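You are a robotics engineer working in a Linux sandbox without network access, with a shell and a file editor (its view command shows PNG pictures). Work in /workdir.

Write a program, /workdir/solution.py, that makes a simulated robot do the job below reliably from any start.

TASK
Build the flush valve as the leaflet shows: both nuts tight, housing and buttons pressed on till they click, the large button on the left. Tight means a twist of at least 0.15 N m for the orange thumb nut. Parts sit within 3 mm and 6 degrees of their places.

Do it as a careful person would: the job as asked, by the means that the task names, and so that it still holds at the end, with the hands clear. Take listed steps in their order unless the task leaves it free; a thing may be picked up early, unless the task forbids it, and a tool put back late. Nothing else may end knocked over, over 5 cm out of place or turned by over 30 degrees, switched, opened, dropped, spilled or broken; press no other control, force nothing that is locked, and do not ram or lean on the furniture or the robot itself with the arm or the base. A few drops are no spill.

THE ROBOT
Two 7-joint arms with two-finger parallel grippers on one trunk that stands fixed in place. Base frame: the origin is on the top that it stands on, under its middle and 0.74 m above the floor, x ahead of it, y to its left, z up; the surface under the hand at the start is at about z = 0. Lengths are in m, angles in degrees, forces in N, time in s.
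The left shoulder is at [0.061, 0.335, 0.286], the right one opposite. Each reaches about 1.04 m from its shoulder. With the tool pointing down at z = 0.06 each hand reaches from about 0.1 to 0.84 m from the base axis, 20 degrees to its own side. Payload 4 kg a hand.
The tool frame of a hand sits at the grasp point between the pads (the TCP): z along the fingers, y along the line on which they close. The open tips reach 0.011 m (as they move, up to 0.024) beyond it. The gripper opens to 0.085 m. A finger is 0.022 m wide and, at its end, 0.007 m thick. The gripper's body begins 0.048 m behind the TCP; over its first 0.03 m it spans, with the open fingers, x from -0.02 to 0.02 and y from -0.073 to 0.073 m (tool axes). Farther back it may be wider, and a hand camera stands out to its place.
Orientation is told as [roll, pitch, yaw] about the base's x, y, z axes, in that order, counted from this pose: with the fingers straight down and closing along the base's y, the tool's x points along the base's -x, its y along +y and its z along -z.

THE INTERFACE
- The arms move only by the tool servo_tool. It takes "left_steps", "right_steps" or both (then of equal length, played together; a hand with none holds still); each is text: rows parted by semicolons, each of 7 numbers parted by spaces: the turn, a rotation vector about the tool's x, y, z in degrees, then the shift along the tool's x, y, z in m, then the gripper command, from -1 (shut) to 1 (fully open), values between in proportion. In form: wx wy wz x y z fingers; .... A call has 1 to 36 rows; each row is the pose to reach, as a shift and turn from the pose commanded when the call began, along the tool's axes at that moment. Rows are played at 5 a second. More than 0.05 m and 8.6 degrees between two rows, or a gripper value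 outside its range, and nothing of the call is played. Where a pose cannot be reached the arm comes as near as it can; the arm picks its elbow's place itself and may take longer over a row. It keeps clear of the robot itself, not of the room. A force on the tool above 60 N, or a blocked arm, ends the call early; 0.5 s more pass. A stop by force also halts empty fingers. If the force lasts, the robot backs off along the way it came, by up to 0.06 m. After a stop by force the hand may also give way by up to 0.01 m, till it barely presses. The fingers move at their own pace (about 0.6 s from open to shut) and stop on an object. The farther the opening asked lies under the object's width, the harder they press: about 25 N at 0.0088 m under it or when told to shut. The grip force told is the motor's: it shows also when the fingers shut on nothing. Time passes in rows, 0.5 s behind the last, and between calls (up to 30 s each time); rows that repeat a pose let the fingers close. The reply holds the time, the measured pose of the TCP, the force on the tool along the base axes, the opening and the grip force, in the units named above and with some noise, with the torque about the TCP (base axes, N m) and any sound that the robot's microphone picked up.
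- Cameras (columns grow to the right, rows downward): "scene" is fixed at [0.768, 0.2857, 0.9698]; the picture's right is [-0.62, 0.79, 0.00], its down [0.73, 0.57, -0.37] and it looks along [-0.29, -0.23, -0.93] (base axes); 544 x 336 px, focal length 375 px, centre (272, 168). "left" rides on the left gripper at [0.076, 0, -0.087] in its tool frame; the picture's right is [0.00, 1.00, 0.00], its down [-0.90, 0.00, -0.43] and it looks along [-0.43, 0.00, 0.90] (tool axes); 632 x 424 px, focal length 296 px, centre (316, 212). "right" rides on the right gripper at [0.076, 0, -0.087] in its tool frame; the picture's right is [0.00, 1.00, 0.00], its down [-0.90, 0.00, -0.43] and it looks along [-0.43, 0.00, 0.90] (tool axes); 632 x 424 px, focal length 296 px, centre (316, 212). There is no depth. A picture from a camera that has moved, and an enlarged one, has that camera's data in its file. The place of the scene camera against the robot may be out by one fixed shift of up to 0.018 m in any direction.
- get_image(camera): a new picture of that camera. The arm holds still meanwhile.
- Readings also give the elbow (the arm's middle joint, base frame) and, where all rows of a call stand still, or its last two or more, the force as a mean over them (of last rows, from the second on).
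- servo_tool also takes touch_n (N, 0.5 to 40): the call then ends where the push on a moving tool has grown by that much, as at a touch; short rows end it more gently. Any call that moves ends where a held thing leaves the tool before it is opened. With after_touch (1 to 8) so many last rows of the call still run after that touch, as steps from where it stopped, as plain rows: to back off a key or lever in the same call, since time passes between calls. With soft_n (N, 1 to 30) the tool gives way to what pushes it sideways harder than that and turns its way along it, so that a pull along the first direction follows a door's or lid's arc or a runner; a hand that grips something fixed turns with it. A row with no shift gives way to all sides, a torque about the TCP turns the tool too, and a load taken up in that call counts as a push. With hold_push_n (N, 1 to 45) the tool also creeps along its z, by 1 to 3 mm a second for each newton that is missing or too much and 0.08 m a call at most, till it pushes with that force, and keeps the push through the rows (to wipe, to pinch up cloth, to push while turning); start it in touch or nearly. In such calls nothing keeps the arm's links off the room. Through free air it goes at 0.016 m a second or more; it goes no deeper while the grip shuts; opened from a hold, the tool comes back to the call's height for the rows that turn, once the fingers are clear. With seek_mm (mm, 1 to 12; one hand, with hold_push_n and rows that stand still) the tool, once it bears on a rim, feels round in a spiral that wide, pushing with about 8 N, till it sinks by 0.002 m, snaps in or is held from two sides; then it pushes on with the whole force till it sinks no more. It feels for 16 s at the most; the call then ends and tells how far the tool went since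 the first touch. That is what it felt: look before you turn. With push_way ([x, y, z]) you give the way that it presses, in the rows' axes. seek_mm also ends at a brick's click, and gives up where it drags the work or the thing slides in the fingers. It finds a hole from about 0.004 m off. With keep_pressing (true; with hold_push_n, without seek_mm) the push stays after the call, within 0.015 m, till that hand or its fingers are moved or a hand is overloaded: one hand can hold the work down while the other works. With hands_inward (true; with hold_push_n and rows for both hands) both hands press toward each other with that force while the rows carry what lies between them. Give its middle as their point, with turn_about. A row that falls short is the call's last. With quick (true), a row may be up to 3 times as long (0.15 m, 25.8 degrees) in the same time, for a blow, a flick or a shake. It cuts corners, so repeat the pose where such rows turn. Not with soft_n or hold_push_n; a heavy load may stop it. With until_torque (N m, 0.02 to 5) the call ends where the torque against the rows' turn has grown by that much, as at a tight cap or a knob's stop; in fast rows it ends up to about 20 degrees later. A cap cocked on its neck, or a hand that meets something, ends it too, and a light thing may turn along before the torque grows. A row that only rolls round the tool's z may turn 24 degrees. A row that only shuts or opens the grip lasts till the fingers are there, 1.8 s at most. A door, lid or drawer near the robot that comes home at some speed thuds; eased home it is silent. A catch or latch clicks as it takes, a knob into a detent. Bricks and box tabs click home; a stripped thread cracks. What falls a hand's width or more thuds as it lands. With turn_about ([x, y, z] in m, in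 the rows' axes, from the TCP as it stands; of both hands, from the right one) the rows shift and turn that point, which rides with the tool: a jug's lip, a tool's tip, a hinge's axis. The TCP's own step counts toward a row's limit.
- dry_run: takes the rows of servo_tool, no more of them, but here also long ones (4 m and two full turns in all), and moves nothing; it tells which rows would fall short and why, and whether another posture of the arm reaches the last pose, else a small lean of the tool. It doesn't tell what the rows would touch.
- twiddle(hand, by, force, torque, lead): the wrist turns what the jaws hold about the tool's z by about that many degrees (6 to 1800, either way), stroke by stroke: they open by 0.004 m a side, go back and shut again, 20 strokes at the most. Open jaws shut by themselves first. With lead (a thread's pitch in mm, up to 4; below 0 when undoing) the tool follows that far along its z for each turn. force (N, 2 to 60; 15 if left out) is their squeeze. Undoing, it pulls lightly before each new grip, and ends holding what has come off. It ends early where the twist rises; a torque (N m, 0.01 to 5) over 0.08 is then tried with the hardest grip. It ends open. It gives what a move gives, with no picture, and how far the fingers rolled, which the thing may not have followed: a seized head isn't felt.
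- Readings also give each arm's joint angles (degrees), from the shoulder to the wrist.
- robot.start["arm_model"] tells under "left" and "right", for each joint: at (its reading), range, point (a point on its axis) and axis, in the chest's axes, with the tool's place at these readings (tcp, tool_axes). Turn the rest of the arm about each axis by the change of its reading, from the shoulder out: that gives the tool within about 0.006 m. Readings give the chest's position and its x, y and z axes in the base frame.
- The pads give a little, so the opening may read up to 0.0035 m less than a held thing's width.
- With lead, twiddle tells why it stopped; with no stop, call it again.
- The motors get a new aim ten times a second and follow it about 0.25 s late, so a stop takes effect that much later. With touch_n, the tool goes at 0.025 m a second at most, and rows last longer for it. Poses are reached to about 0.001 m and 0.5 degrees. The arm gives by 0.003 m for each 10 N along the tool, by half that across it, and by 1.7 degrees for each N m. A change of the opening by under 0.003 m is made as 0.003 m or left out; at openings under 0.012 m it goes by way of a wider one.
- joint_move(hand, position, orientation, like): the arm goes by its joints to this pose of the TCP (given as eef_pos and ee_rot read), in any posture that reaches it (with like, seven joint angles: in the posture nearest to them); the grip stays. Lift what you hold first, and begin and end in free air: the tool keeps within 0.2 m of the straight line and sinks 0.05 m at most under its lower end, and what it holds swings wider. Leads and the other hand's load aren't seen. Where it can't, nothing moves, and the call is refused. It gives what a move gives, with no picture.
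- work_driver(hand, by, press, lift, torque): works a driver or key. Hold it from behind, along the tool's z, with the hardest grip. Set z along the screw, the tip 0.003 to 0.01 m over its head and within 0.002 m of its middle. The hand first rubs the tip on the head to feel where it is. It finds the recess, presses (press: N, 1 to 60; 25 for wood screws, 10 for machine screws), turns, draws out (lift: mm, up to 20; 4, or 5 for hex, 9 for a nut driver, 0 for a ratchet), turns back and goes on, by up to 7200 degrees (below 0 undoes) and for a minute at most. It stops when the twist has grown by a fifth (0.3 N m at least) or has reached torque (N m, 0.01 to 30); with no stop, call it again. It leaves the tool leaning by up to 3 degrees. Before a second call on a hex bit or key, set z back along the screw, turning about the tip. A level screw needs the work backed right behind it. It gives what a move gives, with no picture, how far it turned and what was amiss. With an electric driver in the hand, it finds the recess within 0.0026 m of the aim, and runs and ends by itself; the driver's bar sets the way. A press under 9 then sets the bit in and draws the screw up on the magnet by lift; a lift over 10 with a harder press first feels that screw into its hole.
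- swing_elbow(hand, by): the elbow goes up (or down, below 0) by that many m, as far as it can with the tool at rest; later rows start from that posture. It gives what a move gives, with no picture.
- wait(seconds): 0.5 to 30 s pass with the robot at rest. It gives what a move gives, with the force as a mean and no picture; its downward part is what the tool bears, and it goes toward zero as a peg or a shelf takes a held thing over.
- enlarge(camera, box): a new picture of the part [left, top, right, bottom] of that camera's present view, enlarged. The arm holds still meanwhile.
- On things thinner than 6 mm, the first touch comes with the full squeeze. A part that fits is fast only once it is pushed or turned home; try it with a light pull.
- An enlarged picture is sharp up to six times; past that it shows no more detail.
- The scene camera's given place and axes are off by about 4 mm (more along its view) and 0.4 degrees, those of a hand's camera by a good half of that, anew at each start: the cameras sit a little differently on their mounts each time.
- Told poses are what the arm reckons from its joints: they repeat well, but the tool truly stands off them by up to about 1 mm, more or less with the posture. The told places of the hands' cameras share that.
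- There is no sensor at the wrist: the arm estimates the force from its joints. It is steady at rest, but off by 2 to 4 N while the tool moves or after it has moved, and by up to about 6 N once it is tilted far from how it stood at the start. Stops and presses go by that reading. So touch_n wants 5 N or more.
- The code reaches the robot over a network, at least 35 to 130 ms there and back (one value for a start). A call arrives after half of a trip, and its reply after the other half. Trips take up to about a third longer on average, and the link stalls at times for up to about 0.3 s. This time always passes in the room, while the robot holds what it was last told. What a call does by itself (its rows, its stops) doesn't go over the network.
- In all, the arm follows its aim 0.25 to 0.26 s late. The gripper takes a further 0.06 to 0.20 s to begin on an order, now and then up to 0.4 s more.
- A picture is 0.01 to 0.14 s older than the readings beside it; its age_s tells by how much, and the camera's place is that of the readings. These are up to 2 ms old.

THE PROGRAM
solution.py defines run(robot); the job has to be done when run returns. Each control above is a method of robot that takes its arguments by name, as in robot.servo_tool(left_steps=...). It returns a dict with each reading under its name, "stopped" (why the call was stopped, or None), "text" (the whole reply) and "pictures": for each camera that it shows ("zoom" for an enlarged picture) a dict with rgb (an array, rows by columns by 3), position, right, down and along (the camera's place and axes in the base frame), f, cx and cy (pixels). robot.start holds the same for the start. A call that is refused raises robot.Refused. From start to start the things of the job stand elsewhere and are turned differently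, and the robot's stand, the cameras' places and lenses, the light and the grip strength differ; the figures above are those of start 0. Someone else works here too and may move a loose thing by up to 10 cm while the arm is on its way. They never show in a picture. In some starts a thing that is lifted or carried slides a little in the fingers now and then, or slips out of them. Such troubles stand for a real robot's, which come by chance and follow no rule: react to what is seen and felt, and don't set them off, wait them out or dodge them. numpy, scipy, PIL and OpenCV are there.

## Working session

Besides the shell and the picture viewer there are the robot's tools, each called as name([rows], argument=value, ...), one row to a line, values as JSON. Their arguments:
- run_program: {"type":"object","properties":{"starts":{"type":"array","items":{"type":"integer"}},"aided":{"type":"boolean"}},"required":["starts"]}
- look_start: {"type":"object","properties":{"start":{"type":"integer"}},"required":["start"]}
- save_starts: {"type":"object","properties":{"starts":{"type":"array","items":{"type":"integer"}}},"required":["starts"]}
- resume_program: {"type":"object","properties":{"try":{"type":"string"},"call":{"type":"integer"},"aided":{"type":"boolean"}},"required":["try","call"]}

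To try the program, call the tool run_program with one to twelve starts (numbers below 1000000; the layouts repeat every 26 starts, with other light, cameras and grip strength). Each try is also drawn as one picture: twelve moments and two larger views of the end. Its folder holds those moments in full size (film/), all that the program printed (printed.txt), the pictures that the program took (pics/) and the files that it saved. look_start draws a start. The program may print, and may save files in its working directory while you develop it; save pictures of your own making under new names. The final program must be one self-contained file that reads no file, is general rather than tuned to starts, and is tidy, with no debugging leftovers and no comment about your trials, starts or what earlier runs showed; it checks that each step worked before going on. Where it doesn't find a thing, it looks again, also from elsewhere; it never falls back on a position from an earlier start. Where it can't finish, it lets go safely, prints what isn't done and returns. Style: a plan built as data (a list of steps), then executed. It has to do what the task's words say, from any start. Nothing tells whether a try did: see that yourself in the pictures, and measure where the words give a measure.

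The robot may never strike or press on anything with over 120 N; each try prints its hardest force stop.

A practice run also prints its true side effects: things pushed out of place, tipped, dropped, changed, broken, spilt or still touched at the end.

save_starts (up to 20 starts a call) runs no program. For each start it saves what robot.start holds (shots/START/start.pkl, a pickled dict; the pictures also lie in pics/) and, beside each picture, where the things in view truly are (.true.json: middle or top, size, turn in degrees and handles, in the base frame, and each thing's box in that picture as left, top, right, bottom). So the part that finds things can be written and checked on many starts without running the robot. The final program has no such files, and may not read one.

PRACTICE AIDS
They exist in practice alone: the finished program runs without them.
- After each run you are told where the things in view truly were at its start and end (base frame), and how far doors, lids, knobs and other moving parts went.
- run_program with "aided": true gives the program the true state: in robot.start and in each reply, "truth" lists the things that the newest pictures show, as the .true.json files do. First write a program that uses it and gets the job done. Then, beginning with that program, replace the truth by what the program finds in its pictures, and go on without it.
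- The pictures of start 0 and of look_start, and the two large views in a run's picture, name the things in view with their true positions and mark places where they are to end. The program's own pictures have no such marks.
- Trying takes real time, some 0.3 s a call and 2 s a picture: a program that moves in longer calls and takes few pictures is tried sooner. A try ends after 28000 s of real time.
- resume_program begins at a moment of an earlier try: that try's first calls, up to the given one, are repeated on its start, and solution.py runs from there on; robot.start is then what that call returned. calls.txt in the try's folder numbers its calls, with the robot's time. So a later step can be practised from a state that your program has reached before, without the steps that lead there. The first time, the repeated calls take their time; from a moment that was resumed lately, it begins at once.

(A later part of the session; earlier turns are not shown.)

```bash
cd /workdir; for d in runs/027*; do echo "== $d"; grep -E "DROP|HUNTED|! (fit|hunt|lay_down)|LAID|DONE|chose.* tilt [1-9]" $d/log.txt | cut -c1-150 | awk '/DONE/{if(!p) next; p=0; print; next} {p=1; print}' | head -60; done
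```

```text
== runs/027_start57
94 #44 DROP seal [ 539.3 -199.1  207.5]
94 #44   ! fit Setback('dropped for practice')
106 #56 HUNTED seal at [ 542.  -188.3   18. ] tilt 0.0 err [-1.  -0.3 -0.5] truetilt 0
136 #83 DONE seal
152 #96 DROP overflow tube [392.1 -66.6 347. ]
152 #96   ! fit Setback('dropped for practice')
180 #110 HUNTED overflow tube at [ 381.8 -129.1   10. ] tilt 0.0 err [-0.2 -0.1 -0.5] truetilt 0
212 #137 DONE overflow tube
226 #149 DROP large float [ 459.9 -180.8  171.1]
226 #149   ! fit Setback('dropped for practice')
244 #161 HUNTED large float at [ 461.6 -180.2   10. ] tilt 0.0 err [-0.4 -0.2  0. ] truetilt 0
275 #188 DONE large float
295 #201 DROP guide bridge [414.9 -10.3 235.9]
295 #201   ! fit Setback('dropped for practice')
322 #217 HUNTED guide bridge at [ 377.4 -124.    10. ] tilt 0.0 err [-0.6 -0.   0. ] truetilt 0
334 #225   ! fit Setback('the fingers met something at the guide bridge')
354 #237 HUNTED guide bridge at [ 377.6 -124.1   10. ] tilt 0.0 err [-0.4 -0.1  0. ] truetilt 0
364 #246   ! fit Setback('the fingers did not close on the guide bridge')
386 #258 HUNTED guide bridge at [ 377.7 -124.1   10. ] tilt 0.0 err [-0.3 -0.1  0. ] truetilt 0
401 #267   ! fit Setback('the fingers met something at the guide bridge')
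421 #279 HUNTED guide bridge at [ 377.4 -124.    10. ] tilt 0.0 err [-0.6 -0.   0. ] truetilt 0
431 #287   ! fit Setback('the fingers met something at the guide bridge')
451 #299 HUNTED guide bridge at [ 377.5 -124.2   10. ] tilt 0.0 err [-0.5 -0.2  0. ] truetilt 0
467 #308   ! fit Setback('the fingers met something at the guide bridge')
488 #320 HUNTED guide bridge at [ 377.6 -124.1   10. ] tilt 0.0 err [-0.4 -0.1  0. ] truetilt 0
488 #321   chose [ 385.8 -133.1   35.8] yaw 132 tilt 42 lean 42 crowd 21.8
503 #329   ! fit Setback('the fingers met something at the guide bridge')
524 #341 HUNTED guide bridge at [ 377.7 -124.1   10. ] tilt 0.0 err [-0.3 -0.1  0. ] truetilt 0
535 #349   ! fit Setback('the fingers met something at the guide bridge')
553 #361 HUNTED guide bridge at [ 377.6 -124.1   10. ] tilt 0.0 err [-0.4 -0.1  0. ] truetilt 0
568 #370   ! fit Setback('the fingers met something at the guide bridge')
590 #382 HUNTED guide bridge at [ 377.4 -124.1   10. ] tilt 0.0 err [-0.6 -0.1  0. ] truetilt 0
590 #383   chose [ 385.6 -133.1   35.8] yaw 132 tilt 42 lean 42 crowd 21.8
602 #391   ! fit Setback('the fingers met something at the guide bridge')
== runs/027_start58
99 #45 DROP seal [ 486.9 -101.6  241.1]
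99 #45   ! fit Setback('dropped for practice')
118 #60 HUNTED seal at [ 520.6 -151.6   22.1] tilt 169.9 err [0.2 0.1 0.7] truetilt 11
118 #61   chose [ 536.3 -153.7   45.3] yaw 259 tilt 10 lean 180 crowd 14.7
149 #87 DONE seal
200 #127 DROP large float [433.1 -80.9 240. ]
200 #127   ! fit Setback('dropped for practice')
224 #142 HUNTED large float at [ 455.4 -151.1   10. ] tilt 0.0 err [ 0.4 -0.1  0. ] truetilt 0
257 #169 DONE large float
360 #236 DROP spacer sleeve [417.2  49.6 268.8]
360 #236   ! fit Setback('dropped for practice')
391 #251 HUNTED spacer sleeve at [369.7  -8.7  17.2] tilt 89.1 err [ 0.2 -0.1 -0.3] truetilt 90
391 #251   chose [347.7  19.4  38.3] yaw 128 tilt 1 lean 90 crowd 0.0
403 #262   ! fit Setback('the spacer sleeve has to be stood up first')
416 #270 LAID at [580.6 -29.2 264.9]
436 #280 HUNTED spacer sleeve at [580.4 -65.5  17.8] tilt 89.9 err [ 0.5 -0.5 -0.2] truetilt 90
436 #281   chose [580.6 -14.3  36.6] yaw 90 tilt 48 lean 42 crowd 1.2
451 #292   ! fit Setback('the spacer sleeve has to be stood up first')
468 #302 LAID at [549.8 101.5 265.7]
489 #312 HUNTED spacer sleeve at [550.7 165.3  10. ] tilt 0.0 err [0.7 0.3 0. ] truetilt 0
525 #339 DONE spacer sleeve
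544 #352 DROP small float [430.  -70.6 236.8]
544 #352   ! fit Setback('dropped for practice')
635 #404   ! hunt Defeat('the small float was not found')
== runs/027_start60
100 #45 DROP seal [406.8 -88.9 240.2]
100 #45   ! fit Setback('dropped for practice')
119 #60 HUNTED seal at [ 510.  -145.5   21.4] tilt 171.6 err [ 1.5  0.4 -0.1] truetilt 170
119 #61   chose [ 525.4 -151.    44.1] yaw 252 tilt 8 lean 180 crowd 12.3
150 #87 DONE seal
167 #100 DROP overflow tube [ 402.6 -102.   345.5]
167 #100   ! fit Setback('dropped for practice')
213 #120 HUNTED overflow tube at [ 343.  -119.9   39.2] tilt 100.5 err [ 1.1 -0.1 -1.4] truetilt 100
213 #121   chose [ 309.5 -216.9   35.3] yaw 251 tilt 32 lean 132 crowd 2.7
228 #129   ! fit Setback('the overflow tube is not where it was')
251 #141 HUNTED overflow tube at [ 343.4 -120.    40. ] tilt 100.6 err [ 1.4 -0.2 -0.7] truetilt 100
251 #142   chose [ 309.8 -217.    35.8] yaw 71 tilt 31 lean 132 crowd 3.1
267 #153   ! fit Setback('the overflow tube has to be stood up first')
282 #166 LAID at [ 549.8 -166.8  264.8]
307 #176 HUNTED overflow tube at [ 553.8 -111.1   37.4] tilt 93.5 err [ 0.7 -0.5 -0.1] truetilt 93
307 #177   chose [ 551.8 -241.5   42.8] yaw 269 tilt 51 lean 42 crowd 0.1
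326 #188   ! fit Setback('the overflow tube has to be stood up first')
346 #198 LAID at [ 430.4 -293.2  265.3]
368 #208 HUNTED overflow tube at [ 431.2 -234.1   10. ] tilt 0.0 err [ 1.2 -0.1 -0.5] truetilt 0
403 #235 DONE overflow tube
493 #302 DROP spacer sleeve [ 390.6 -181.2  269.1]
493 #302   ! fit Setback('dropped for practice')
509 #312 HUNTED spacer sleeve at [ 383.2 -181.9   37.9] tilt 107.7 err [1.3 0.6 0.8] truetilt 71
509 #313   chose [ 379.  -222.2   46.5] yaw 264 tilt 18 lean 90 crowd 8.0
524 #324   ! fit Setback('the spacer sleeve has to be stood up first')
542 #333 LAID at [ 460.2 -204.2  264.9]
558 #343 HUNTED spacer sleeve at [ 460.9 -239.3   18.4] tilt 89.7 err [1.2 0.7 0.5] truetilt 90
558 #344   chose [ 461.  -230.7   36.5] yaw 269 tilt 48 lean 138 crowd 1.2
575 #355   ! fit Setback('the spacer sleeve has to be stood up first')
594 #365 LAID at [ 460.9 -247.8  265.9]
614 #375 HUNTED spacer sleeve at [ 461.2 -183.1   10. ] tilt 0.0 err [2.2 0.9 0. ] truetilt 0
647 #402 DONE spacer sleeve
666 #414 DROP spacer sleeve [ 375.7 -324.7  234.1]
666 #414   ! fit Setback('dropped for practice')
710 #438 HUNTED spacer sleeve at [476.8 -10.7  30.3] tilt 102.6 err [  15.4  108.6 -112.2] truetilt 0
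710 #442   chose [471.   29.2  36.8] yaw 96 tilt 56 lean 48 crowd 23.7
714 #444   ! fit Setback('the spacer sleeve is not where it was')
850 #515   ! hunt Defeat('the spacer sleeve was not found')
== runs/027_start61
134 #73 DROP overflow tube [392.2 -28.5 347. ]
134 #73   ! fit Setback('dropped for practice')
156 #83 HUNTED overflow tube at [281.8  11.4  26.9] tilt 92.0 err [-1.  -1.1 -0.8] truetilt 91
156 #83   chose [339.5 111.6  42.7] yaw 240 tilt 2 lean 90 crowd 0.0
172 #94   ! fit Setback('the overflow tube has to be stood up first')
185 #102 LAID at [549.7 -44.1 265. ]
209 #112 HUNTED overflow tube at [ 550.3 -158.2   37.2] tilt 93.5 err [-1.1  0.2 -1.4] truetilt 92
209 #115   chose [549.6 -42.2  50. ] yaw 90 tilt 4 lean 90 crowd 3.9
222 #126   ! fit Setback('the overflow tube has to be stood up first')
234 #134 LAID at [550.  -46.3 265.2]
257 #144 HUNTED overflow tube at [ 552.5 -159.2   37. ] tilt 93.7 err [-1.2  0.2 -0.8] truetilt 93
257 #148   chose [551.4 -43.1  49.5] yaw 91 tilt 4 lean 90 crowd 4.4
270 #159   ! fit Setback('the overflow tube has to be stood up first')
284 #167 LAID at [549.8 -45.5 264.8]
308 #177 HUNTED overflow tube at [ 549.5 -158.3   38. ] tilt 93.8 err [-0.7  0.   0.1] truetilt 93
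308 #180   chose [549.1 -42.3  50.3] yaw 90 tilt 4 lean 90 crowd 3.4
323 #191   ! fit Setback('the overflow tube has to be stood up first')
336 #199 LAID at [548.8 -45.2 264. ]
362 #209 HUNTED overflow tube at [ 548.7 -158.7   36.8] tilt 93.5 err [-1.3  0.6 -1.9] truetilt 93
362 #212   chose [548.8 -42.7  49.5] yaw 270 tilt 4 lean 90 crowd 4.5
378 #223   ! fit Setback('the overflow tube has to be stood up first')
389 #231 LAID at [549.6 -45.  265.3]
414 #241 HUNTED overflow tube at [ 551.  -156.2   37.7] tilt 94.0 err [-1.1  0.1 -0.5] truetilt 93
414 #245   chose [550.8 -40.1  49.6] yaw 90 tilt 4 lean 90 crowd 4.6
427 #256   ! fit Setback('the overflow tube has to be stood up first')
440 #264 LAID at [549.2 -46.4 264.6]
466 #274 HUNTED overflow tube at [ 549.8 -158.8   38.1] tilt 93.9 err [-1.3  0.5 -0. ] truetilt 93
466 #277   chose [549.6 -42.7  50.1] yaw 90 tilt 4 lean 90 crowd 3.7
479 #288   ! fit Setback('the overflow tube has to be stood up first')
490 #296 LAID at [548.6 -45.3 265.3]
514 #306 HUNTED overflow tube at [ 548.9 -158.    38.1] tilt 94.0 err [-1.   0.4  0. ] truetilt 93
514 #309   chose [549.1 -41.9  50.1] yaw 270 tilt 4 lean 90 crowd 3.7
530 #320   ! fit Setback('the overflow tube has to be stood up first')
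541 #328 LAID at [549.1 -44.7 265. ]
564 #338 HUNTED overflow tube at [ 550.  -156.5   38.2] tilt 94.0 err [-1.4 -0.2 -0. ] truetilt 93
564 #340   chose [549.4 -40.4  50. ] yaw 90 tilt 4 lean 90 crowd 4.0
577 #351   ! fit Setback('the overflow tube has to be stood up first')
590 #359 LAID at [549.1 -46.7 265.1]
== runs/027_start62
136 #71 DROP overflow tube [396.9  12.5 346.2]
136 #71   ! fit Setback('dropped for practice')
162 #85 HUNTED overflow tube at [385.9 -48.   10. ] tilt 0.0 err [-0.1 -0.  -0.5] truetilt 0
194 #112 DONE overflow tube
210 #124 DROP large float [ 459.4 -130.   240.5]
210 #124   ! fit Setback('dropped for practice')
225 #135 HUNTED large float at [ 462.1 -129.8   10. ] tilt 0.0 err [0.1 0.2 0. ] truetilt 0
258 #162 DONE large float
318 #205 DROP spacer sleeve [460.2 -40.6 267.1]
318 #205   ! fit Setback('dropped for practice')
341 #221 DROP spacer sleeve [ 374.5 -274.4  268.4]
341 #221   ! fit Setback('dropped for practice')
356 #231 HUNTED spacer sleeve at [ 446.9 -395.7    8.2] tilt 89.2 err [ 0.2 -0.2  0.6] truetilt 90
356 #232   chose [ 462.7 -347.1   26.2] yaw 72 tilt 47 lean 42 crowd 0.0
371 #243   ! fit Setback('the spacer sleeve has to be stood up first')
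387 #252 LAID at [ 459.8 -196.6  266.1]
407 #262 HUNTED spacer sleeve at [ 460.5 -133.7   10. ] tilt 0.0 err [-0.5  0.3  0. ] truetilt 180
444 #289 DONE spacer sleeve
470 #303 DROP small float [498.6 124.7 235.6]
470 #303   ! fit Setback('dropped for practice')
486 #315 HUNTED small float at [502.7 123.8  10. ] tilt 0.0 err [ 0.7 -0.2  0. ] truetilt 0
525 #342 DONE small float
1075 #453   ! fit Setback('the button housing does not click')
1148 #472   ! fit Setback('the button housing does not click')
1221 #491   ! fit Setback('the button housing does not click')
1294 #510   ! fit Setback('the button housing does not click')
1368 #529   ! fit Setback('the button housing does not click')
1441 #548   ! fit Setback('the button housing does not click')
1515 #568   ! fit Setback('the button housing does not click')
1588 #587   ! fit Setback('the button housing does not click')
1660 #606   ! fit Setback('the button housing does not click')
1732 #625   ! fit Setback('the button housing does not click')
== runs/027_start63
94 #45 DROP seal [470.  -78.7 240.8]
94 #45   ! fit Setback('dropped for practice')
113 #60 HUNTED seal at [ 505.  -137.4   25.9] tilt 161.1 err [-0.  -0.3  0.6] truetilt 20
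113 #61   chose [ 524.3 -141.6   45.8] yaw 277 tilt 19 lean 180 crowd 10.4
146 #87 DONE seal
272 #183 DROP spacer sleeve [460.5 -91.3 268.3]
272 #183   ! fit Setback('dropped for practice')
296 #197 HUNTED spacer sleeve at [ 428.6 -192.5   18.2] tilt 90.6 err [ 0.  -0.8 -0.1] truetilt 90
296 #198   chose [ 431.7 -184.    37.3] yaw 262 tilt 48 lean 138 crowd 7.1
313 #209   ! fit Setback('the spacer sleeve has to be stood up first')
333 #219 LAID at [ 461.2 -248.5  266.3]
355 #229 HUNTED spacer sleeve at [ 461.5 -185.    10. ] tilt 0.0 err [ 0.5 -1.   0. ] truetilt 0
390 #257 DONE spacer sleeve
411 #270 DROP spacer sleeve [411.2  44.1 267.8]
411 #270   ! fit Setback('dropped for practice')
443 #285 HUNTED spacer sleeve at [328.  -43.7  18.4] tilt 90.9 err [-0.  -0.9 -0.1] truetilt 90
443 #285   chose [352.2 -47.4  38.3] yaw 178 tilt 8 lean 90 crowd 11.4
455 #296   ! fit Setback('the spacer sleeve has to be stood up first')
470 #304 LAID at [579.6 -41.6 265.6]
493 #314 HUNTED spacer sleeve at [579.4  -5.9  17.7] tilt 89.3 err [-0.3 -0.9  0.1] truetilt 90
493 #316   chose [579.5 -14.5  36.5] yaw 90 tilt 49 lean 138 crowd 2.3
509 #327   ! fit Setback('the spacer sleeve has to be stood up first')
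529 #337 LAID at [549.5 227.3 266.8]
548 #347 HUNTED spacer sleeve at [549.5 164.   10. ] tilt 0.0 err [-0.5 -0.   0. ] truetilt 180
584 #374 DONE spacer sleeve
592 #379   ! fit Setback('the small float is not where it was')
610 #391 HUNTED small float at [523.9 164.4  10. ] tilt 0.0 err [-0.1 -0.6  0. ] truetilt 0
629 #404 DROP small float [427.  -63.7 236.6]
629 #404   ! fit Setback('dropped for practice')
720 #456   ! hunt Defeat('the small float was not found')
```

```bash
cd /workdir; ls; ls src dev runs | head -120; wc -l src/*
```

```text
dev
mont.py
pics
runs
shots
solution.py
src
start0
tab.py
dev:
base.py
build.sh
core0.py
debug.py
geo.py
geo2.py
geo3.py
hand0.py
hm.py
inject.py
m.py
m19.pkl
mounts.pkl
prof.py
src_v1
sub.py
t1.py
t2.py
t3.py
t4.py
t_dims.py
t_grip.py
t_hunt.py
t_ins.py
t_ov.py
util.py
x_reach.py
x_side.py

runs:
002_start1
004_start3
005_start3
006_start3
007_start1
008_start1
009_start1
010_start1
011_start1
012_start1
013_start1
014_start1
015_start1
016_start1
017_start1
018_start28
018_start29
018_start30
018_start32
018_start35
018_start37
019_start40
019_start41
019_start42
019_start43
019_start44
019_start45
019_start46
019_start47
020_start30
020_start35
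020_start42
021_start48
021_start49
021_start50
021_start51
022_start52
022_start53
022_start54
022_start55
022_start56
022_start57
022_start58
022_start59
023_start52
024_start57
024_start58
024_start60
024_start61
025_start57
025_start58
025_start60
025_start61
026_start58
027_start57
027_start58
027_start60
027_start61
027_start62
027_start63

src:
p1_geometry.py
p2_kit.py
p3_vision.py
p4_find.py
p5_hand.py
p6_plan.py
p7_job.py
  202 src/p1_geometry.py
  137 src/p2_kit.py
  202 src/p3_vision.py
  176 src/p4_find.py
  213 src/p5_hand.py
   37 src/p6_plan.py
  400 src/p7_job.py
 1367 total
```

```bash
cd /workdir; cat src/p7*
```

```text
# ---------------------------------------------------------------- the job

def without(things, *left_out):
    return [thing for thing in things if thing not in left_out]


class Job:
    def __init__(self, robot):
        self.setbacks = Setback, robot.Refused
        self.left, self.right = self.hands = Hand(robot, "left"), Hand(robot, "right")
        self.seat = None
        self.loose = []     # the parts that lie on the board
        self.fitted = {}    # for each finished step, its part
        self.holders = []   # those from which the parts have been taken
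        self.bad_grips = []

    @property
    def valve(self):
        return [self.seat, *self.fitted.values()]

    @property
    def things(self):
        return self.valve + self.loose + self.holders

    def call_on(self, hand):
        """The hand, once the other one is out of its way."""
        without(self.hands, hand)[0].park()
        return hand

    def hand_for(self, point):
        beside = point[1] - self.seat.pose.p[1]
        if abs(beside) < STUD + 20:
            return self.call_on(min(self.hands, key=lambda hand: norm(hand.pose.p - point)))
        return self.call_on(self.left if beside > 0 else self.right)

    def host(self, step):
        return next(thing for thing in self.valve if thing.kind is step.host)

    def place(self, step, height):
        """The pose of the step's part at this height on its way home."""
        host = self.host(step).pose
        spot = host.apply((step.x, 0, BOARD + step.entry - host.p[2]))
        yaw = self.seat.pose.yaw + wrapped(host.yaw - self.seat.pose.yaw, 180)
        return upright((*spot[:2], BOARD + height), yaw)

    def off_axis(self, part, step):
        return norm((part.pose.p - self.place(step, 0).p)[:2])

    def carrying_height(self, hand):
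        """The height of the TCP at which the load passes over everything."""
        hang = max(hand.pose.p[2] - hand.held.bottom, norm(hand.load.pose.p))
        return max(max(thing.hull[:, 2].max() for thing in self.things) + 20 + hang, 235)

    def easiest(self, hand, options, opening, things, yaw=180):
        """Of these poses of the hand, each with a cost, the one that is cheap, roomy and in reach."""
        def cost(option):
            pose, extra = option
            wrist = pose.backed(250).p - self.seat.pose.p
            off_board = max(-wrist[0] - 130, 0) + max(abs(wrist[1]) - 400, 0)
            return (extra + crowding(pose, opening, things) + off_board / 4 + pose.tilt / 20
                    + abs(pose.yaw % 360 - yaw) / 100 + max(abs(pose.yaw % 360 - 180) - 122, 0))

        for pose, _ in sorted(options, key=cost):
            if pose.tilt < 8 or hand.reaches(pose):
                return pose
        raise Setback("no way of holding the part is in reach")

    # ------------------------------------------------------------ looking round

    def survey(self, hand):
        """Finds the seat and the parts on this hand's side, and sets its camera right by them."""
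        self.call_on(hand).asked = WIDE_OPEN
        for x, y in ((560, 100), (560, -100), (560, 300), (680, 100), (450, 100)):
            views = [hand.look_from(viewpoint((x, y * hand.side), 180, 350))]
            if seats := Overview(views, (x - 90, (y - 100) * hand.side)).standing(SEAT):
                break
        else:
            raise Defeat("the valve seat was not found")
        self.seat = seat = Thing(SEAT, upright(seats[0].pose.p, seats[0].pose.yaw % 180))
        for yaw, ahead in ((90, 0), (180, 100), (270, 0))[::hand.side]:
            views.append(hand.look_from(viewpoint(seat.pose.p, yaw, 285, ahead), seat.hull))
        hand.mount = calibrate([seat], views, rough_mount(seat, views))
        for x, y, yaw in ((0, 200, 180 + 90 * hand.side), (70, 290, 180), (70, 150, 180)):
            views.append(hand.look_from(viewpoint(seat.pose.p + (x, y * hand.side, 0), yaw)))
        overview = Overview(views[-3:], seat.pose.p + (0, 190 * hand.side, 0))
        parts, known = [], [thing.kind for thing in self.loose]
        for kind in sorted((step.kind for step in PLAN), key=lambda kind: -kind.radius):
            if kind in known:
                known.remove(kind)
            else:
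                parts += [part for part in overview.standing(kind, self.things + parts)
                          if (part.middle - seat.middle)[1] * hand.side > 0][:1]
        hand.mount = calibrate([seat, *parts], views, hand.mount)
        self.loose += parts

    def examine(self, hand, guesses):
        """The part as it shows from two sides at the first guess or near any of them, or None."""
        first, others, views = guesses[0], self.things, []

        def hidden(yaw):
            eye = viewpoint(first.middle, yaw, CRUISE, 110).apply(LENS)
            return np.any([thing.hides(first.hull, eye) for thing in others], axis=0).mean()

        hand.asked = WIDE_OPEN
        yaw = min(range(90, 196, 15), key=lambda yaw: hidden(yaw) + hidden(yaw + 75) + abs(yaw - 142) / 500)
        for yaw in sorted((yaw, yaw + 75), key=lambda yaw: abs(yaw - hand.aim.yaw % 360)):
            views.append(hand.look_from(viewpoint(first.middle, yaw, CRUISE, 110),
                                        np.vstack([guess.hull for guess in guesses])))
        plain = refine(search(first, views, (3, 3, 4, 0, 0, 0), others), views,
                       (2, 2, 3, 1, 1, 2 * bool(first.kind.period)), others)
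        fits = [plain, *(polish(guess, views, others) for guess in guesses)]
        return max((fit for fit in fits if is_there(fit, views, others, 0.52)), default=None,
                   key=lambda fit: support(fit, views, others) + 0.08 * (fit is plain))

    def inspect(self, hand, step):
        """The step's part as it is seen at its place or on the way there, or None."""
        return self.examine(hand, [Thing(step.kind, self.place(step, height))
                                   for height in np.arange(step.home, step.entry + 8, 13)])

    def hunt(self, kind, near):
        """Looks for a part that is not where it was: first near that place, then all round."""
        seat = self.seat.pose.p
        bench = Thing(BENCH, upright((*seat[:2], 0)))
        for place in (near, *(seat + (x, y, 0) for x in (-50, 100) for y in (-220, 0, 220))):
            hand = self.hand_for(place)
            hand.asked = WIDE_OPEN
            views = [hand.look_from(viewpoint(place, 180, 300, ahead, aside))
                     for ahead, aside in ((110, -80), (30, 0), (110, 80))]
            for guess in Overview(views, place).strays(kind, bench, self.things)[:3]:
                if part := self.examine(self.hand_for(guess.middle), [guess, guess.flipped()]):
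                    return steadied(part)
        raise Defeat(f"the {kind.name} was not found")

    def move_valve(self, pose):
        change = pose @ self.seat.pose.inverse()
        for thing in self.valve:
            thing.pose = change @ thing.pose

    def follow_seat(self, views):
        """Updates the valve's place from these views. Tells whether they show it."""
        others = without(self.things, self.seat)
        seat = locate(self.seat, views, others, span=4)
        if support(seat, views, others) < 0.4:
            return False
        self.move_valve(seat.pose)
        return True

    def regain_seat(self, hand, height):
        """Finds the valve again after it has been moved."""
        was = self.seat.pose
        for aside in (80, -80):
            hand.travel(viewpoint(was.p, 180, height + 40, 60, aside), height)
            views = [hand.look()]
            for guess in Overview(views, was.p).guesses(SEAT, {BOARD: True}, count=3):
                self.move_valve(upright(guess.pose.p, was.yaw + wrapped(guess.pose.yaw - was.yaw, 180)))
                if self.follow_seat(views):
                    return
        self.move_valve(was)
        raise Setback("the valve was not found")

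    def regard_load(self, hand, view):
        """Updates how the part sits in the fingers: as it did, or where it has slid."""
        held, others, view.load = hand.held, self.valve, None
        slack = 0.5, 0.5, 0.5, 0, 0.3, 0.5 * bool(held.kind.period)
        sunk = search(held, [view], (0, 0, 14, 0, 0, 0), others, hand.pose)
        askew = search(held, [view], (8, 0, 14, 0, 25, 0), others, hand.pose)
        fits = [refine(guess, [view], slack, others, hand.pose)
                for guess in (sunk if norm(sunk.middle - held.middle) > 2 else held, askew)]
        scores = [support(fit, [view], others) - doubt for fit, doubt in zip(fits, (0, 0.2))]
        if max(scores) < 0.33:
            raise Setback(f"the {held.kind.name} does not show between the fingers")
        view.load = fits[np.argmax(scores)]
        hand.load = Thing(held.kind, hand.pose.inverse() @ view.load.pose)

    # ------------------------------------------------------------ taking and leaving a part

    def choose_grip(self, hand, part, opening):
        """The best grip; one from which the part can be fitted at once is much preferred."""
        def cost(pose, lean):
            failures = sum(norm(pose.twist_to(bad)) < 25 for bad in self.bad_grips)
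            return 12 * bool(lean) + abs(lean) / 8 + 20 * abs(pose.R[2, 1]) * bool(lean) + 8 * failures

        options = [(pose, cost(pose, lean)) for pose, lean in grips(part)]
        return self.easiest(hand, options, opening, self.things)

    def take_hold(self, hand, part):
        """Grips the part, looking again at each stage of the way."""
        kind, others, views = part.kind, self.things, []

        def look_again(span, enough=0.4):
            views.append(hand.look(part.hull))
            seen = locate(part, views[-1:], others, span)
            if norm(seen.middle - part.middle) > span - 1 or not is_there(seen, views[-1:], others, enough):
                raise Setback(f"the {kind.name} is not where it was")
            part.pose = locate(seen, views, others, 0).pose

        hand.asked = opening = kind.width + (9 if kind.aside else 16)
        chosen = self.choose_grip(hand, part, opening)
        grip = part.pose.inverse() @ chosen
        clear = chosen.local(part.hull)[:, 2].max() + fingertip(opening) + 25
        hand.travel(viewpoint(part.middle, chosen.yaw))
        look_again(8)
        hand.travel((part.pose @ grip).backed(clear))
        look_again(3.5)
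        hand.move((part.pose @ grip).backed(clear - 15))
        self.bad_grips.append(chosen)
        if hand.move(part.pose @ grip, 8, touch_n=10) and hand.move(part.pose @ grip, 4, touch_n=8):
            raise Setback(f"the fingers met something at the {kind.name}")
        look_again(3.5, 0.35)
        hand.grip(0)
        if abs(hand.opening - kind.width) > 3.5:
            raise Setback(f"the fingers did not close on the {kind.name}")
        self.bad_grips.pop()
        hand.load, hand.clicked = as_gripped(hand, part), False

    def lay_down(self, hand):
        """Stands the load on a free spot of the board, or lays it there if it is held too aslant."""
        lean = np.degrees(np.arctan2(*hand.load.pose.R[::2, 2]))
        turn = pitched(90 * np.sign(lean) * (abs(lean) > 65) - lean)
        taken = cKDTree(np.vstack([thing.hull for thing in self.things])[:, :2])
        options = []
        for x, y, yaw in product(range(-90, 121, 30), range(0, 301, 25), (90, 270)):
            pose = upright((0, 0, 0), yaw) @ turn
            part = Thing(hand.load.kind, pose @ hand.load.pose)
            shift = self.seat.pose.p + (x, y * hand.side, 0) - (*part.middle[:2], part.bottom)
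            hull = part.hull + shift
            gap = min(taken.query(hull[:, :2])[0].min(), *(140, 330) - abs(hull - self.seat.pose.p).max(0)[:2])
            if gap > 3 and is_apart(Thing(part.kind, part.pose.shifted(*shift)), self.things):
                options.append((pose.shifted(*shift), -min(gap, 40) / 2))
        goal = self.easiest(hand, options, hand.opening + 8, self.things)
        if hand.aim.p[2] < (height := self.carrying_height(hand)):
            hand.withdraw()
        hand.travel(goal.shifted(z=20), height)
        for _ in range(3):
            if hand.held.bottom > BOARD + 1.5:
                hand.move(goal.shifted(z=-3), 4, touch_n=6)
        hand.release()

    # ------------------------------------------------------------ fitting a part

    def lowest(self, hand, step):
        """The height down to which the hand can follow its load."""
        return step.floor + hand.load.pose.p[2]

    def line_up(self, hand, step):
        """Brings the load just over what it goes onto."""
        host, height = self.host(step), self.carrying_height(hand)
        for _ in range(3):
            end = self.place(step, max(step.home, self.lowest(hand, step)))
            yaw = self.easiest(hand, [(holding(hand, end, yaw), 0) for yaw in YAWS], step.kind.width + 8,
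                               self.valve, hand.pose.yaw % 360).yaw
            hand.travel(viewpoint(end.p, yaw, height, aside=60 * (step.kind.radius > 50)), height)
            views = [hand.look(np.vstack([self.seat.hull, host.hull]))]
            if self.follow_seat(views):
                break
            self.regain_seat(hand, height)
        else:
            raise Setback("the valve does not show clearly")
        hand.travel(holding(hand, self.place(step, step.entry + 18), yaw), height)
        mouth = self.place(step, step.entry).apply(circle((0, 0, 0), 40)[:, :3])
        views.append(hand.look(np.vstack([hand.held.hull, mouth])))
        self.regard_load(hand, views[-1])
        if hand.load.pose.tilt > 8 or self.lowest(hand, step) > step.entry - 1.5:
            raise Setback(f"the {step.kind.name} has slid too far in the fingers")
        views[0].load = Thing(step.kind, views[0].hand.pose @ hand.load.pose)
        if host is self.seat:
            self.follow_seat(views)
        else:
            host.pose = locate(host, views, without(self.valve, host), 2).pose
        hand.settle(holding(hand, self.place(step, step.entry + 3), yaw))

    def ease_down(self, hand, step, height, reach):
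        """Lowers the load toward this height, feeling round if it catches. Tells whether it got there."""
        lowest = self.lowest(hand, step)
        enough = max(height, lowest + 1) + 1.5
        for touch in (7, 8):
            if hand.height > enough:
                hand.lower(max(height - 4, lowest), touch)
        if hand.height > enough:
            hand.play([hand.aim] * 2, hold_push_n=9, seek_mm=reach)
        return hand.height < enough

    def enter(self, hand, step):
        """Starts the load onto its host."""
        for reach in (3, 4, 5):
            if reach > 3 or not self.is_on_host(hand.held, step):
                self.line_up(hand, step)
            if self.ease_down(hand, step, step.entry - step.lead_in, reach):
                return
        raise Setback(f"the {step.kind.name} does not go on")

    def slide_on(self, hand, step):
        """Lowers the part till it rests, or as far as the hand can follow it."""
        if not any(self.ease_down(hand, step, step.home, reach) for reach in (2, 2, 3)):
            raise Setback(f"the {step.kind.name} sticks on its way down")

    def screw_on(self, hand, step):
        hand.lower(step.home, 6)
        height, hang = hand.height, hand.pose.p[2] - hand.height - BOARD
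        for _ in range(6):
            run_down, tight = hand.twiddle(TIGHT, THREAD_PITCH)
            if tight:
                return
            height = max(height - run_down, step.home)
            hand.move(upright(self.place(step, height + hang).p, hand.pose.yaw))
        raise Setback("the nut does not come tight")

    def press_on(self, hand, step):
        for force in PRESSES:
            if not hand.clicked:
                hand.play([hand.aim] * 2, hold_push_n=force, seek_mm=2)
        if not hand.clicked:
            raise Setback(f"the {step.kind.name} does not click")

    # ------------------------------------------------------------ running the plan

    def next_part(self, step, near):
        """The part for this step: a loose one, or the one that was last had near this point."""
        if near is None:
            parts = [thing for thing in self.loose if thing.kind is step.kind]
            if parts:
                return min(parts, key=lambda thing: norm(thing.pose.p - self.seat.pose.p))
            near = self.seat.pose.p
        elif norm((near - self.place(step, 0).p)[:2]) < 90:
            if part := self.inspect(self.hand_for(near), step):
                return steadied(part)
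        return self.hunt(step.kind, near)

    def is_home(self, part, step):
        miss = self.place(step, step.home).twist_to(part.pose)
        turned = wrapped(miss[5], step.kind.period) if step.kind.period else 0
        return norm(miss[:2]) < 2.8 and -4 < miss[2] < 2 and part.pose.tilt < 5 and abs(turned) < 5

    def fit(self, hand, part, step):
        """Takes the part and brings it home. Returns it as it is seen there."""
        if part in self.loose:
            self.loose.remove(part)
            if part.kind.holder:
                self.holders.append(Thing(Kind("holder", (part.kind.holder,)), part.pose.at_height(BOARD)))
        self.take_hold(hand, part)
        if not self.is_on_host(hand.held, step):
            hand.withdraw()
            self.regard_load(hand, hand.look(hand.held.hull))
        if hand.load.pose.tilt > 8:
            raise Setback(f"the {step.kind.name} has to be stood up first")
        self.enter(hand, step)
        getattr(self, step.action)(hand, step)
        hand.release()
        part = self.inspect(hand, step)
        if not part and step.action != "slide_on":
            return Thing(step.kind, self.place(step, step.home))    # its click or twist has told
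        if not (part and self.is_home(part, step)):
            raise Setback(f"the {step.kind.name} does not sit at its place")
        return part

    def is_on_host(self, part, step):
        return self.off_axis(part, step) < 4 and part.pose.tilt < 6 and part.bottom < BOARD + step.entry - 2

    def free(self, hand, step):
        """Frees the hand after a setback."""
        if hand.load and not self.is_on_host(hand.held, step):
            self.lay_down(hand)
        else:
            hand.release()

    def carry_out(self, step):
        hand = None
        for _ in range(ATTEMPTS):
            try:
                if hand:
                    self.free(hand, step)
                part = self.next_part(step, hand and hand.pose.p)
                if step.action != "slide_on" or not self.is_home(part, step):
                    hand = self.hand_for(part.middle)
                    part = self.fit(hand, part, step)
                self.fitted[step] = Thing(step.kind, upright((*part.middle[:2], BOARD + step.home),
                                                             part.pose.yaw * bool(step.kind.period)))
                return
            except self.setbacks as setback:
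                print(f"Trying again: {setback}.")
        if hand:
            self.free(hand, step)
        raise Defeat(f"the {step.kind.name} could not be fitted")


def run(robot):
    job = Job(robot)
    try:
        job.survey(job.left)
        job.survey(job.right)
        for step in PLAN:
            job.carry_out(step)
        print("The valve is built.")
    except (Defeat, *job.setbacks) as trouble:
        missing = [step.kind.name for step in PLAN if step not in job.fitted]
        print(f"Stopped: {trouble}. Not fitted: {', '.join(missing)}.")
    for hand in job.hands:
        with suppress(*job.setbacks):
            hand.release()
            hand.park()
```

```bash
cd /workdir; cat src/p5* src/p6*
```

```text
# ---------------------------------------------------------------- the hands

TOOL_AXES = np.array([-1, 1, -1])       # from a hand's upright axes to those of its tool
WIDE_OPEN = 85
CRUISE = 265                            # height of the TCP at which an empty hand clears the kit
YAWS = np.arange(60, 301, 7.5)          # of a hand, well within the range of either wrist
LEANS = 0, 20, -20, 42, -42, 90, -90, 132, -132     # at which a part can be held


class Hand:
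    """One arm. Its pose is upright when the fingers point down and close along the base's y."""

    def __init__(self, robot, name):
        self.robot, self.name, self.side = robot, name, 1 if name == "left" else -1
        self.mount = Pose()     # by how much its camera sits otherwise than is told
        self.optics = None      # of that camera, known from its first picture
        self.load = None        # what it holds, posed in its own axes
        self.clicked = False    # whether a snap was heard since it took hold
        self.read(robot.start)
        self.aim, self.asked = self.pose, min(self.opening, WIDE_OPEN)

    def read(self, reply):
        def own(key):
            return np.array(reply[f"{self.name}_{key}"], float)

        turn = Rotation.from_euler("xyz", own("ee_rot"), degrees=True).as_matrix()
        self.pose = Pose(1000 * own("eef_pos"), turn)
        self.opening = 1000 * float(own("grip_width"))
        self.wrist_yaw = 180 - self.side * own("joint angles")[6]
        self.clicked |= "snap" in str(reply.get("heard"))

    @property
    def held(self):
        return self.load and Thing(self.load.kind, self.pose @ self.load.pose)

    @property
    def height(self):
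        """That of the load's foot over the board."""
        return self.held.pose.p[2] - BOARD

    def path(self, goal, stride=40, turn=7.5):
        """The straight way to the goal, turning the way that keeps the wrist within its range."""
        start = self.aim
        first = self.wrist_yaw + wrapped(start.yaw - self.wrist_yaw)
        last = first + wrapped(goal.yaw - first)
        if abs(last - first) > 20:
            last = goal.yaw % 360
        leans = [rotation_vector(pose.R @ rotation(-UP * pose.yaw)) for pose in (start, goal)]
        count = int(np.ceil(max(norm(goal.p - start.p) / stride,
                                (abs(last - first) + norm(leans[1] - leans[0])) / turn, 1)))
        return [Pose(start.p + share * (goal.p - start.p),
                     rotation(leans[0] + share * (leans[1] - leans[0]))
                     @ rotation(UP * (first + share * (last - first))))
                for share in np.arange(1, count + 1) / count]

    def rows(self, poses):
        fingers, rows = np.clip(2 * self.asked / WIDE_OPEN - 1, -1, 1), []
        for pose in poses:
            shift, turn = self.aim.twist_to(pose).reshape(2, 3) * TOOL_AXES
            rows.append(" ".join(f"{value:.5f}" for value in (*turn, *shift / 1000, fingers)))
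        return {f"{self.name}_steps": ";".join(rows)}

    def reaches(self, goal):
        poses = self.path(goal.at_height(CRUISE), 200, 40) + [goal.backed(60), goal]
        return "every row is in reach" in self.robot.dry_run(**self.rows(poses))["text"]

    def play(self, poses, **options):
        """Runs one call through these poses. Tells whether it ended at a touch."""
        reply = self.robot.servo_tool(**self.rows(poses), **options)
        self.read(reply)
        goal, stopped = poses[-1], reply["stopped"] or ""
        touched, pushed = "as much as was asked" in stopped, "hold_push_n" in options
        astray = not (touched or pushed) and (stopped or norm(goal.p - self.pose.p) > 12)
        if astray or "seek_mm" in options:
            self.aim = self.pose
        elif touched or pushed:
            self.aim = goal.backed(goal.local(self.pose.p)[2])
        else:
            self.aim = goal.nudged(0.25 * goal.twist_to(self.pose))
        if "left the tool" in stopped:
            self.load = None
            raise Setback("the part slipped out of the fingers")
        if astray:
            raise (Setback if stopped else ShortFall)(
                f"the {self.name} arm did not get where it was sent: {stopped or 'it fell short'}")
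        return touched

    def move(self, goal, stride=40, **options):
        """Goes straight to the goal. Tells whether it ended at a touch."""
        poses = self.path(goal, stride)
        rows = 22 if abs(poses[-1].yaw % 360 - self.aim.yaw % 360) + goal.tilt + self.aim.tilt > 150 else 36
        return any(self.play(poses[k:k + rows], **options) for k in range(0, len(poses), rows))

    def settle(self, goal):
        """Goes to the goal and makes up for it once if it ends clearly off."""
        self.move(goal)
        if norm((self.pose.p - goal.p)[:2]) > 0.6:
            self.move(goal)

    def rise(self, height):
        if self.aim.p[2] < height - 1:
            self.move(self.aim.at_height(height))

    def travel(self, goal, height=CRUISE):
        """Goes to the goal by way of a height at which nothing is in the way."""
        self.rise(height)
        if goal.p[2] < height - 1:
            self.move(goal.at_height(height))
        self.move(goal)

    def withdraw(self):
        """Draws back gently along the fingers."""
        self.move(self.aim.backed(25 + self.aim.tilt), stride=10)

    def grip(self, opening):
        self.asked = opening
        self.play([self.aim])

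    def lower(self, height, touch):
        """Lowers the load's foot toward this height over the board, till it meets this force."""
        self.move(self.aim.at_height(self.pose.p[2] + height - self.height), 4, touch_n=touch)

    def release(self):
        """Lets go of the load, if any, and rises clear."""
        if self.load or self.asked < self.opening - 3:
            self.load = None
            self.grip(self.opening + 7)
        if self.aim.p[2] < CRUISE - 1:
            self.withdraw()
            self.rise(CRUISE)

    def twiddle(self, torque, lead):
        """Screws on what lies between the fingers. Tells how far it ran, and whether it is tight."""
        reply = self.robot.twiddle(hand=self.name, by=1800, force=15, torque=torque, lead=lead)
        self.read(reply)
        self.aim, self.asked, self.load = self.pose, self.opening, None
        if "shut on nothing" in reply["text"]:
            raise Setback("the nut is not between the fingers")
        return lead * float(reply.get("fingers rolled", 0)) / 360, "rose to the torque" in reply["text"]

    def park(self):
        place = upright((450, 420 * self.side, 340), 180)
        if norm(self.pose.p - place.p) > 20:
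            self.travel(place)

    def look(self, points=None):
        """A new view: all that the camera sees, or enlarged to the part around these points."""
        box = self.box_around(points) if points is not None else None
        if box:
            picture = self.robot.enlarge(camera=self.name, box=box)["pictures"]["zoom"]
        else:
            picture = self.robot.get_image(camera=self.name)["pictures"][self.name]
        view = View(picture, self.mount, Thing(gripper(self.opening), self.pose), self.held)
        if not box:
            self.optics = view.f, view.centre, view.size, self.pose.inverse() @ view.told
        return view

    def look_from(self, stand, points=None):
        """A view from this pose, or from as near it as the arm comes."""
        with suppress(ShortFall):
            self.travel(stand)
        return self.look(points)

    def box_around(self, points):
        f, centre, size, place = self.optics
        seen = (self.pose @ place @ self.mount).local(points)
        pixels = np.clip(f * seen[:, :2] / np.maximum(seen[:, 2:], 1) + centre, 0, size)
        low, high = pixels.min(0) - 18, pixels.max(0) + 18
        share = max(*((high - low) / size), 0.3)
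        if share > 0.85:
            return None
        corner = np.clip((low + high - share * size) / 2, 0, (1 - share) * size)
        return [int(value) for value in (*corner, *(corner + share * size))]


def viewpoint(point, yaw, height=CRUISE, ahead=0, aside=0):
    """The hand's pose with its camera over the point, or so far ahead or aside of it."""
    return upright((*point[:2], height), yaw) @ Pose((-LENS[0] - ahead, aside, 0))


def grips(part):
    """The poses in which a hand can hold the part, each with the lean of the part in the hand."""
    kind, tip = part.kind, fingertip(part.kind.width)
    body, fingers = kind.solids[0], gripper(kind.width)
    floor = BOARD if abs(part.bottom - kind.rests) < 1 else part.bottom
    for way_up, spin, lean in product((part, part.flipped())[:1 + kind.reversible],
                                      np.arange(0, 360, 180 if kind.period else 7.5), LEANS):
        held_at = max(kind.tips, (body.low + body.high) / 2) if lean else kind.tips
        pose = (way_up.pose @ upright(UP * held_at, spin) @ pitched(-lean)
                @ Pose((0, kind.aside, tip - 4 * bool(lean))))
        if pose.tilt < 57 and abs(pose.R[2, 1]) < 0.6:
            pose = pose.shifted(z=max(floor + 2 - Thing(fingers, pose).bottom, 0))
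            if Thing(CAMERA, pose).bottom > BOARD + 8:
                yield pose, lean


def as_gripped(hand, part):
    """The part in the hand's axes, as the pads have centred and squared it."""
    kind, pose = part.kind, hand.pose.inverse() @ part.pose
    if kind.reversible and pose.tilt > 90:
        pose = Thing(kind, pose).flipped().pose
    lean = np.degrees(np.arctan2(pose.R[0, 2], pose.R[2, 2]))
    turn = 180 * bool(kind.period and pose.R[1, 1] < 0)
    return Thing(kind, Pose((pose.p[0], -kind.aside, pose.p[2])) @ pitched(lean) @ upright((0, 0, 0), turn))


def holding(hand, place, yaw):
    """The hand's pose, as near this yaw as the load's shape allows, with the load at this place."""
    yaw, period = yaw + hand.load.pose.yaw, hand.load.kind.period
    yaw += wrapped(place.yaw - yaw, period) if period else 0
    return upright(place.p, yaw) @ hand.load.pose.inverse()


# ---------------------------------------------------------------- the plan

@dataclass(frozen=True, eq=False)
class Step:
    """One part to fit. Heights are over the board, and those of the part are of its foot."""
    kind: Kind
    action: str         # the method of Job that brings it home
    host: Kind          # what it goes onto
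    entry: float        # the height at which it meets that
    home: float         # the height at which it belongs
    x: float = 0        # along the host
    lead_in: float = 8  # how far below the entry it is surely on
    floor: float = 135  # the TCP can go no lower; from there the part slides by itself


# The seat's x runs from left to right for someone who faces the leaflet.
PLAN = [
    Step(SEAL, "slide_on", SEAT, entry=45.3, home=40, floor=69.7),
    Step(TUBE, "slide_on", SEAT, entry=45.3, home=29),
    Step(BLUE_FLOAT, "slide_on", TUBE, entry=178, home=51),
    Step(GUIDE_BRIDGE, "slide_on", SEAT, entry=178, home=88),
    Step(SLEEVE, "slide_on", SEAT, entry=178, home=96, x=-STUD),
    Step(SLEEVE, "slide_on", SEAT, entry=178, home=96, x=STUD),
    Step(GREEN_FLOAT, "slide_on", TUBE, entry=178, home=96),
    Step(TOP_BRIDGE, "slide_on", SEAT, entry=178, home=156),
    Step(NUT, "screw_on", SEAT, entry=178, home=164, x=STUD, lead_in=4),
    Step(NUT, "screw_on", SEAT, entry=178, home=164, x=-STUD, lead_in=4),
    Step(HOUSING, "press_on", TOP_BRIDGE, entry=180, home=164, lead_in=5),
    Step(LARGE_BUTTON, "press_on", HOUSING, entry=192, home=185, x=LARGE_HOLE, lead_in=3),
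    Step(SMALL_BUTTON, "press_on", HOUSING, entry=192, home=185, x=SMALL_HOLE, lead_in=3),
]
TIGHT = 0.28            # N m, with a margin over the 0.15 that is asked
THREAD_PITCH = 1.25
PRESSES = (16, 22, 28)  # N, tried in turn till the part clicks
ATTEMPTS = 10           # for each step
```

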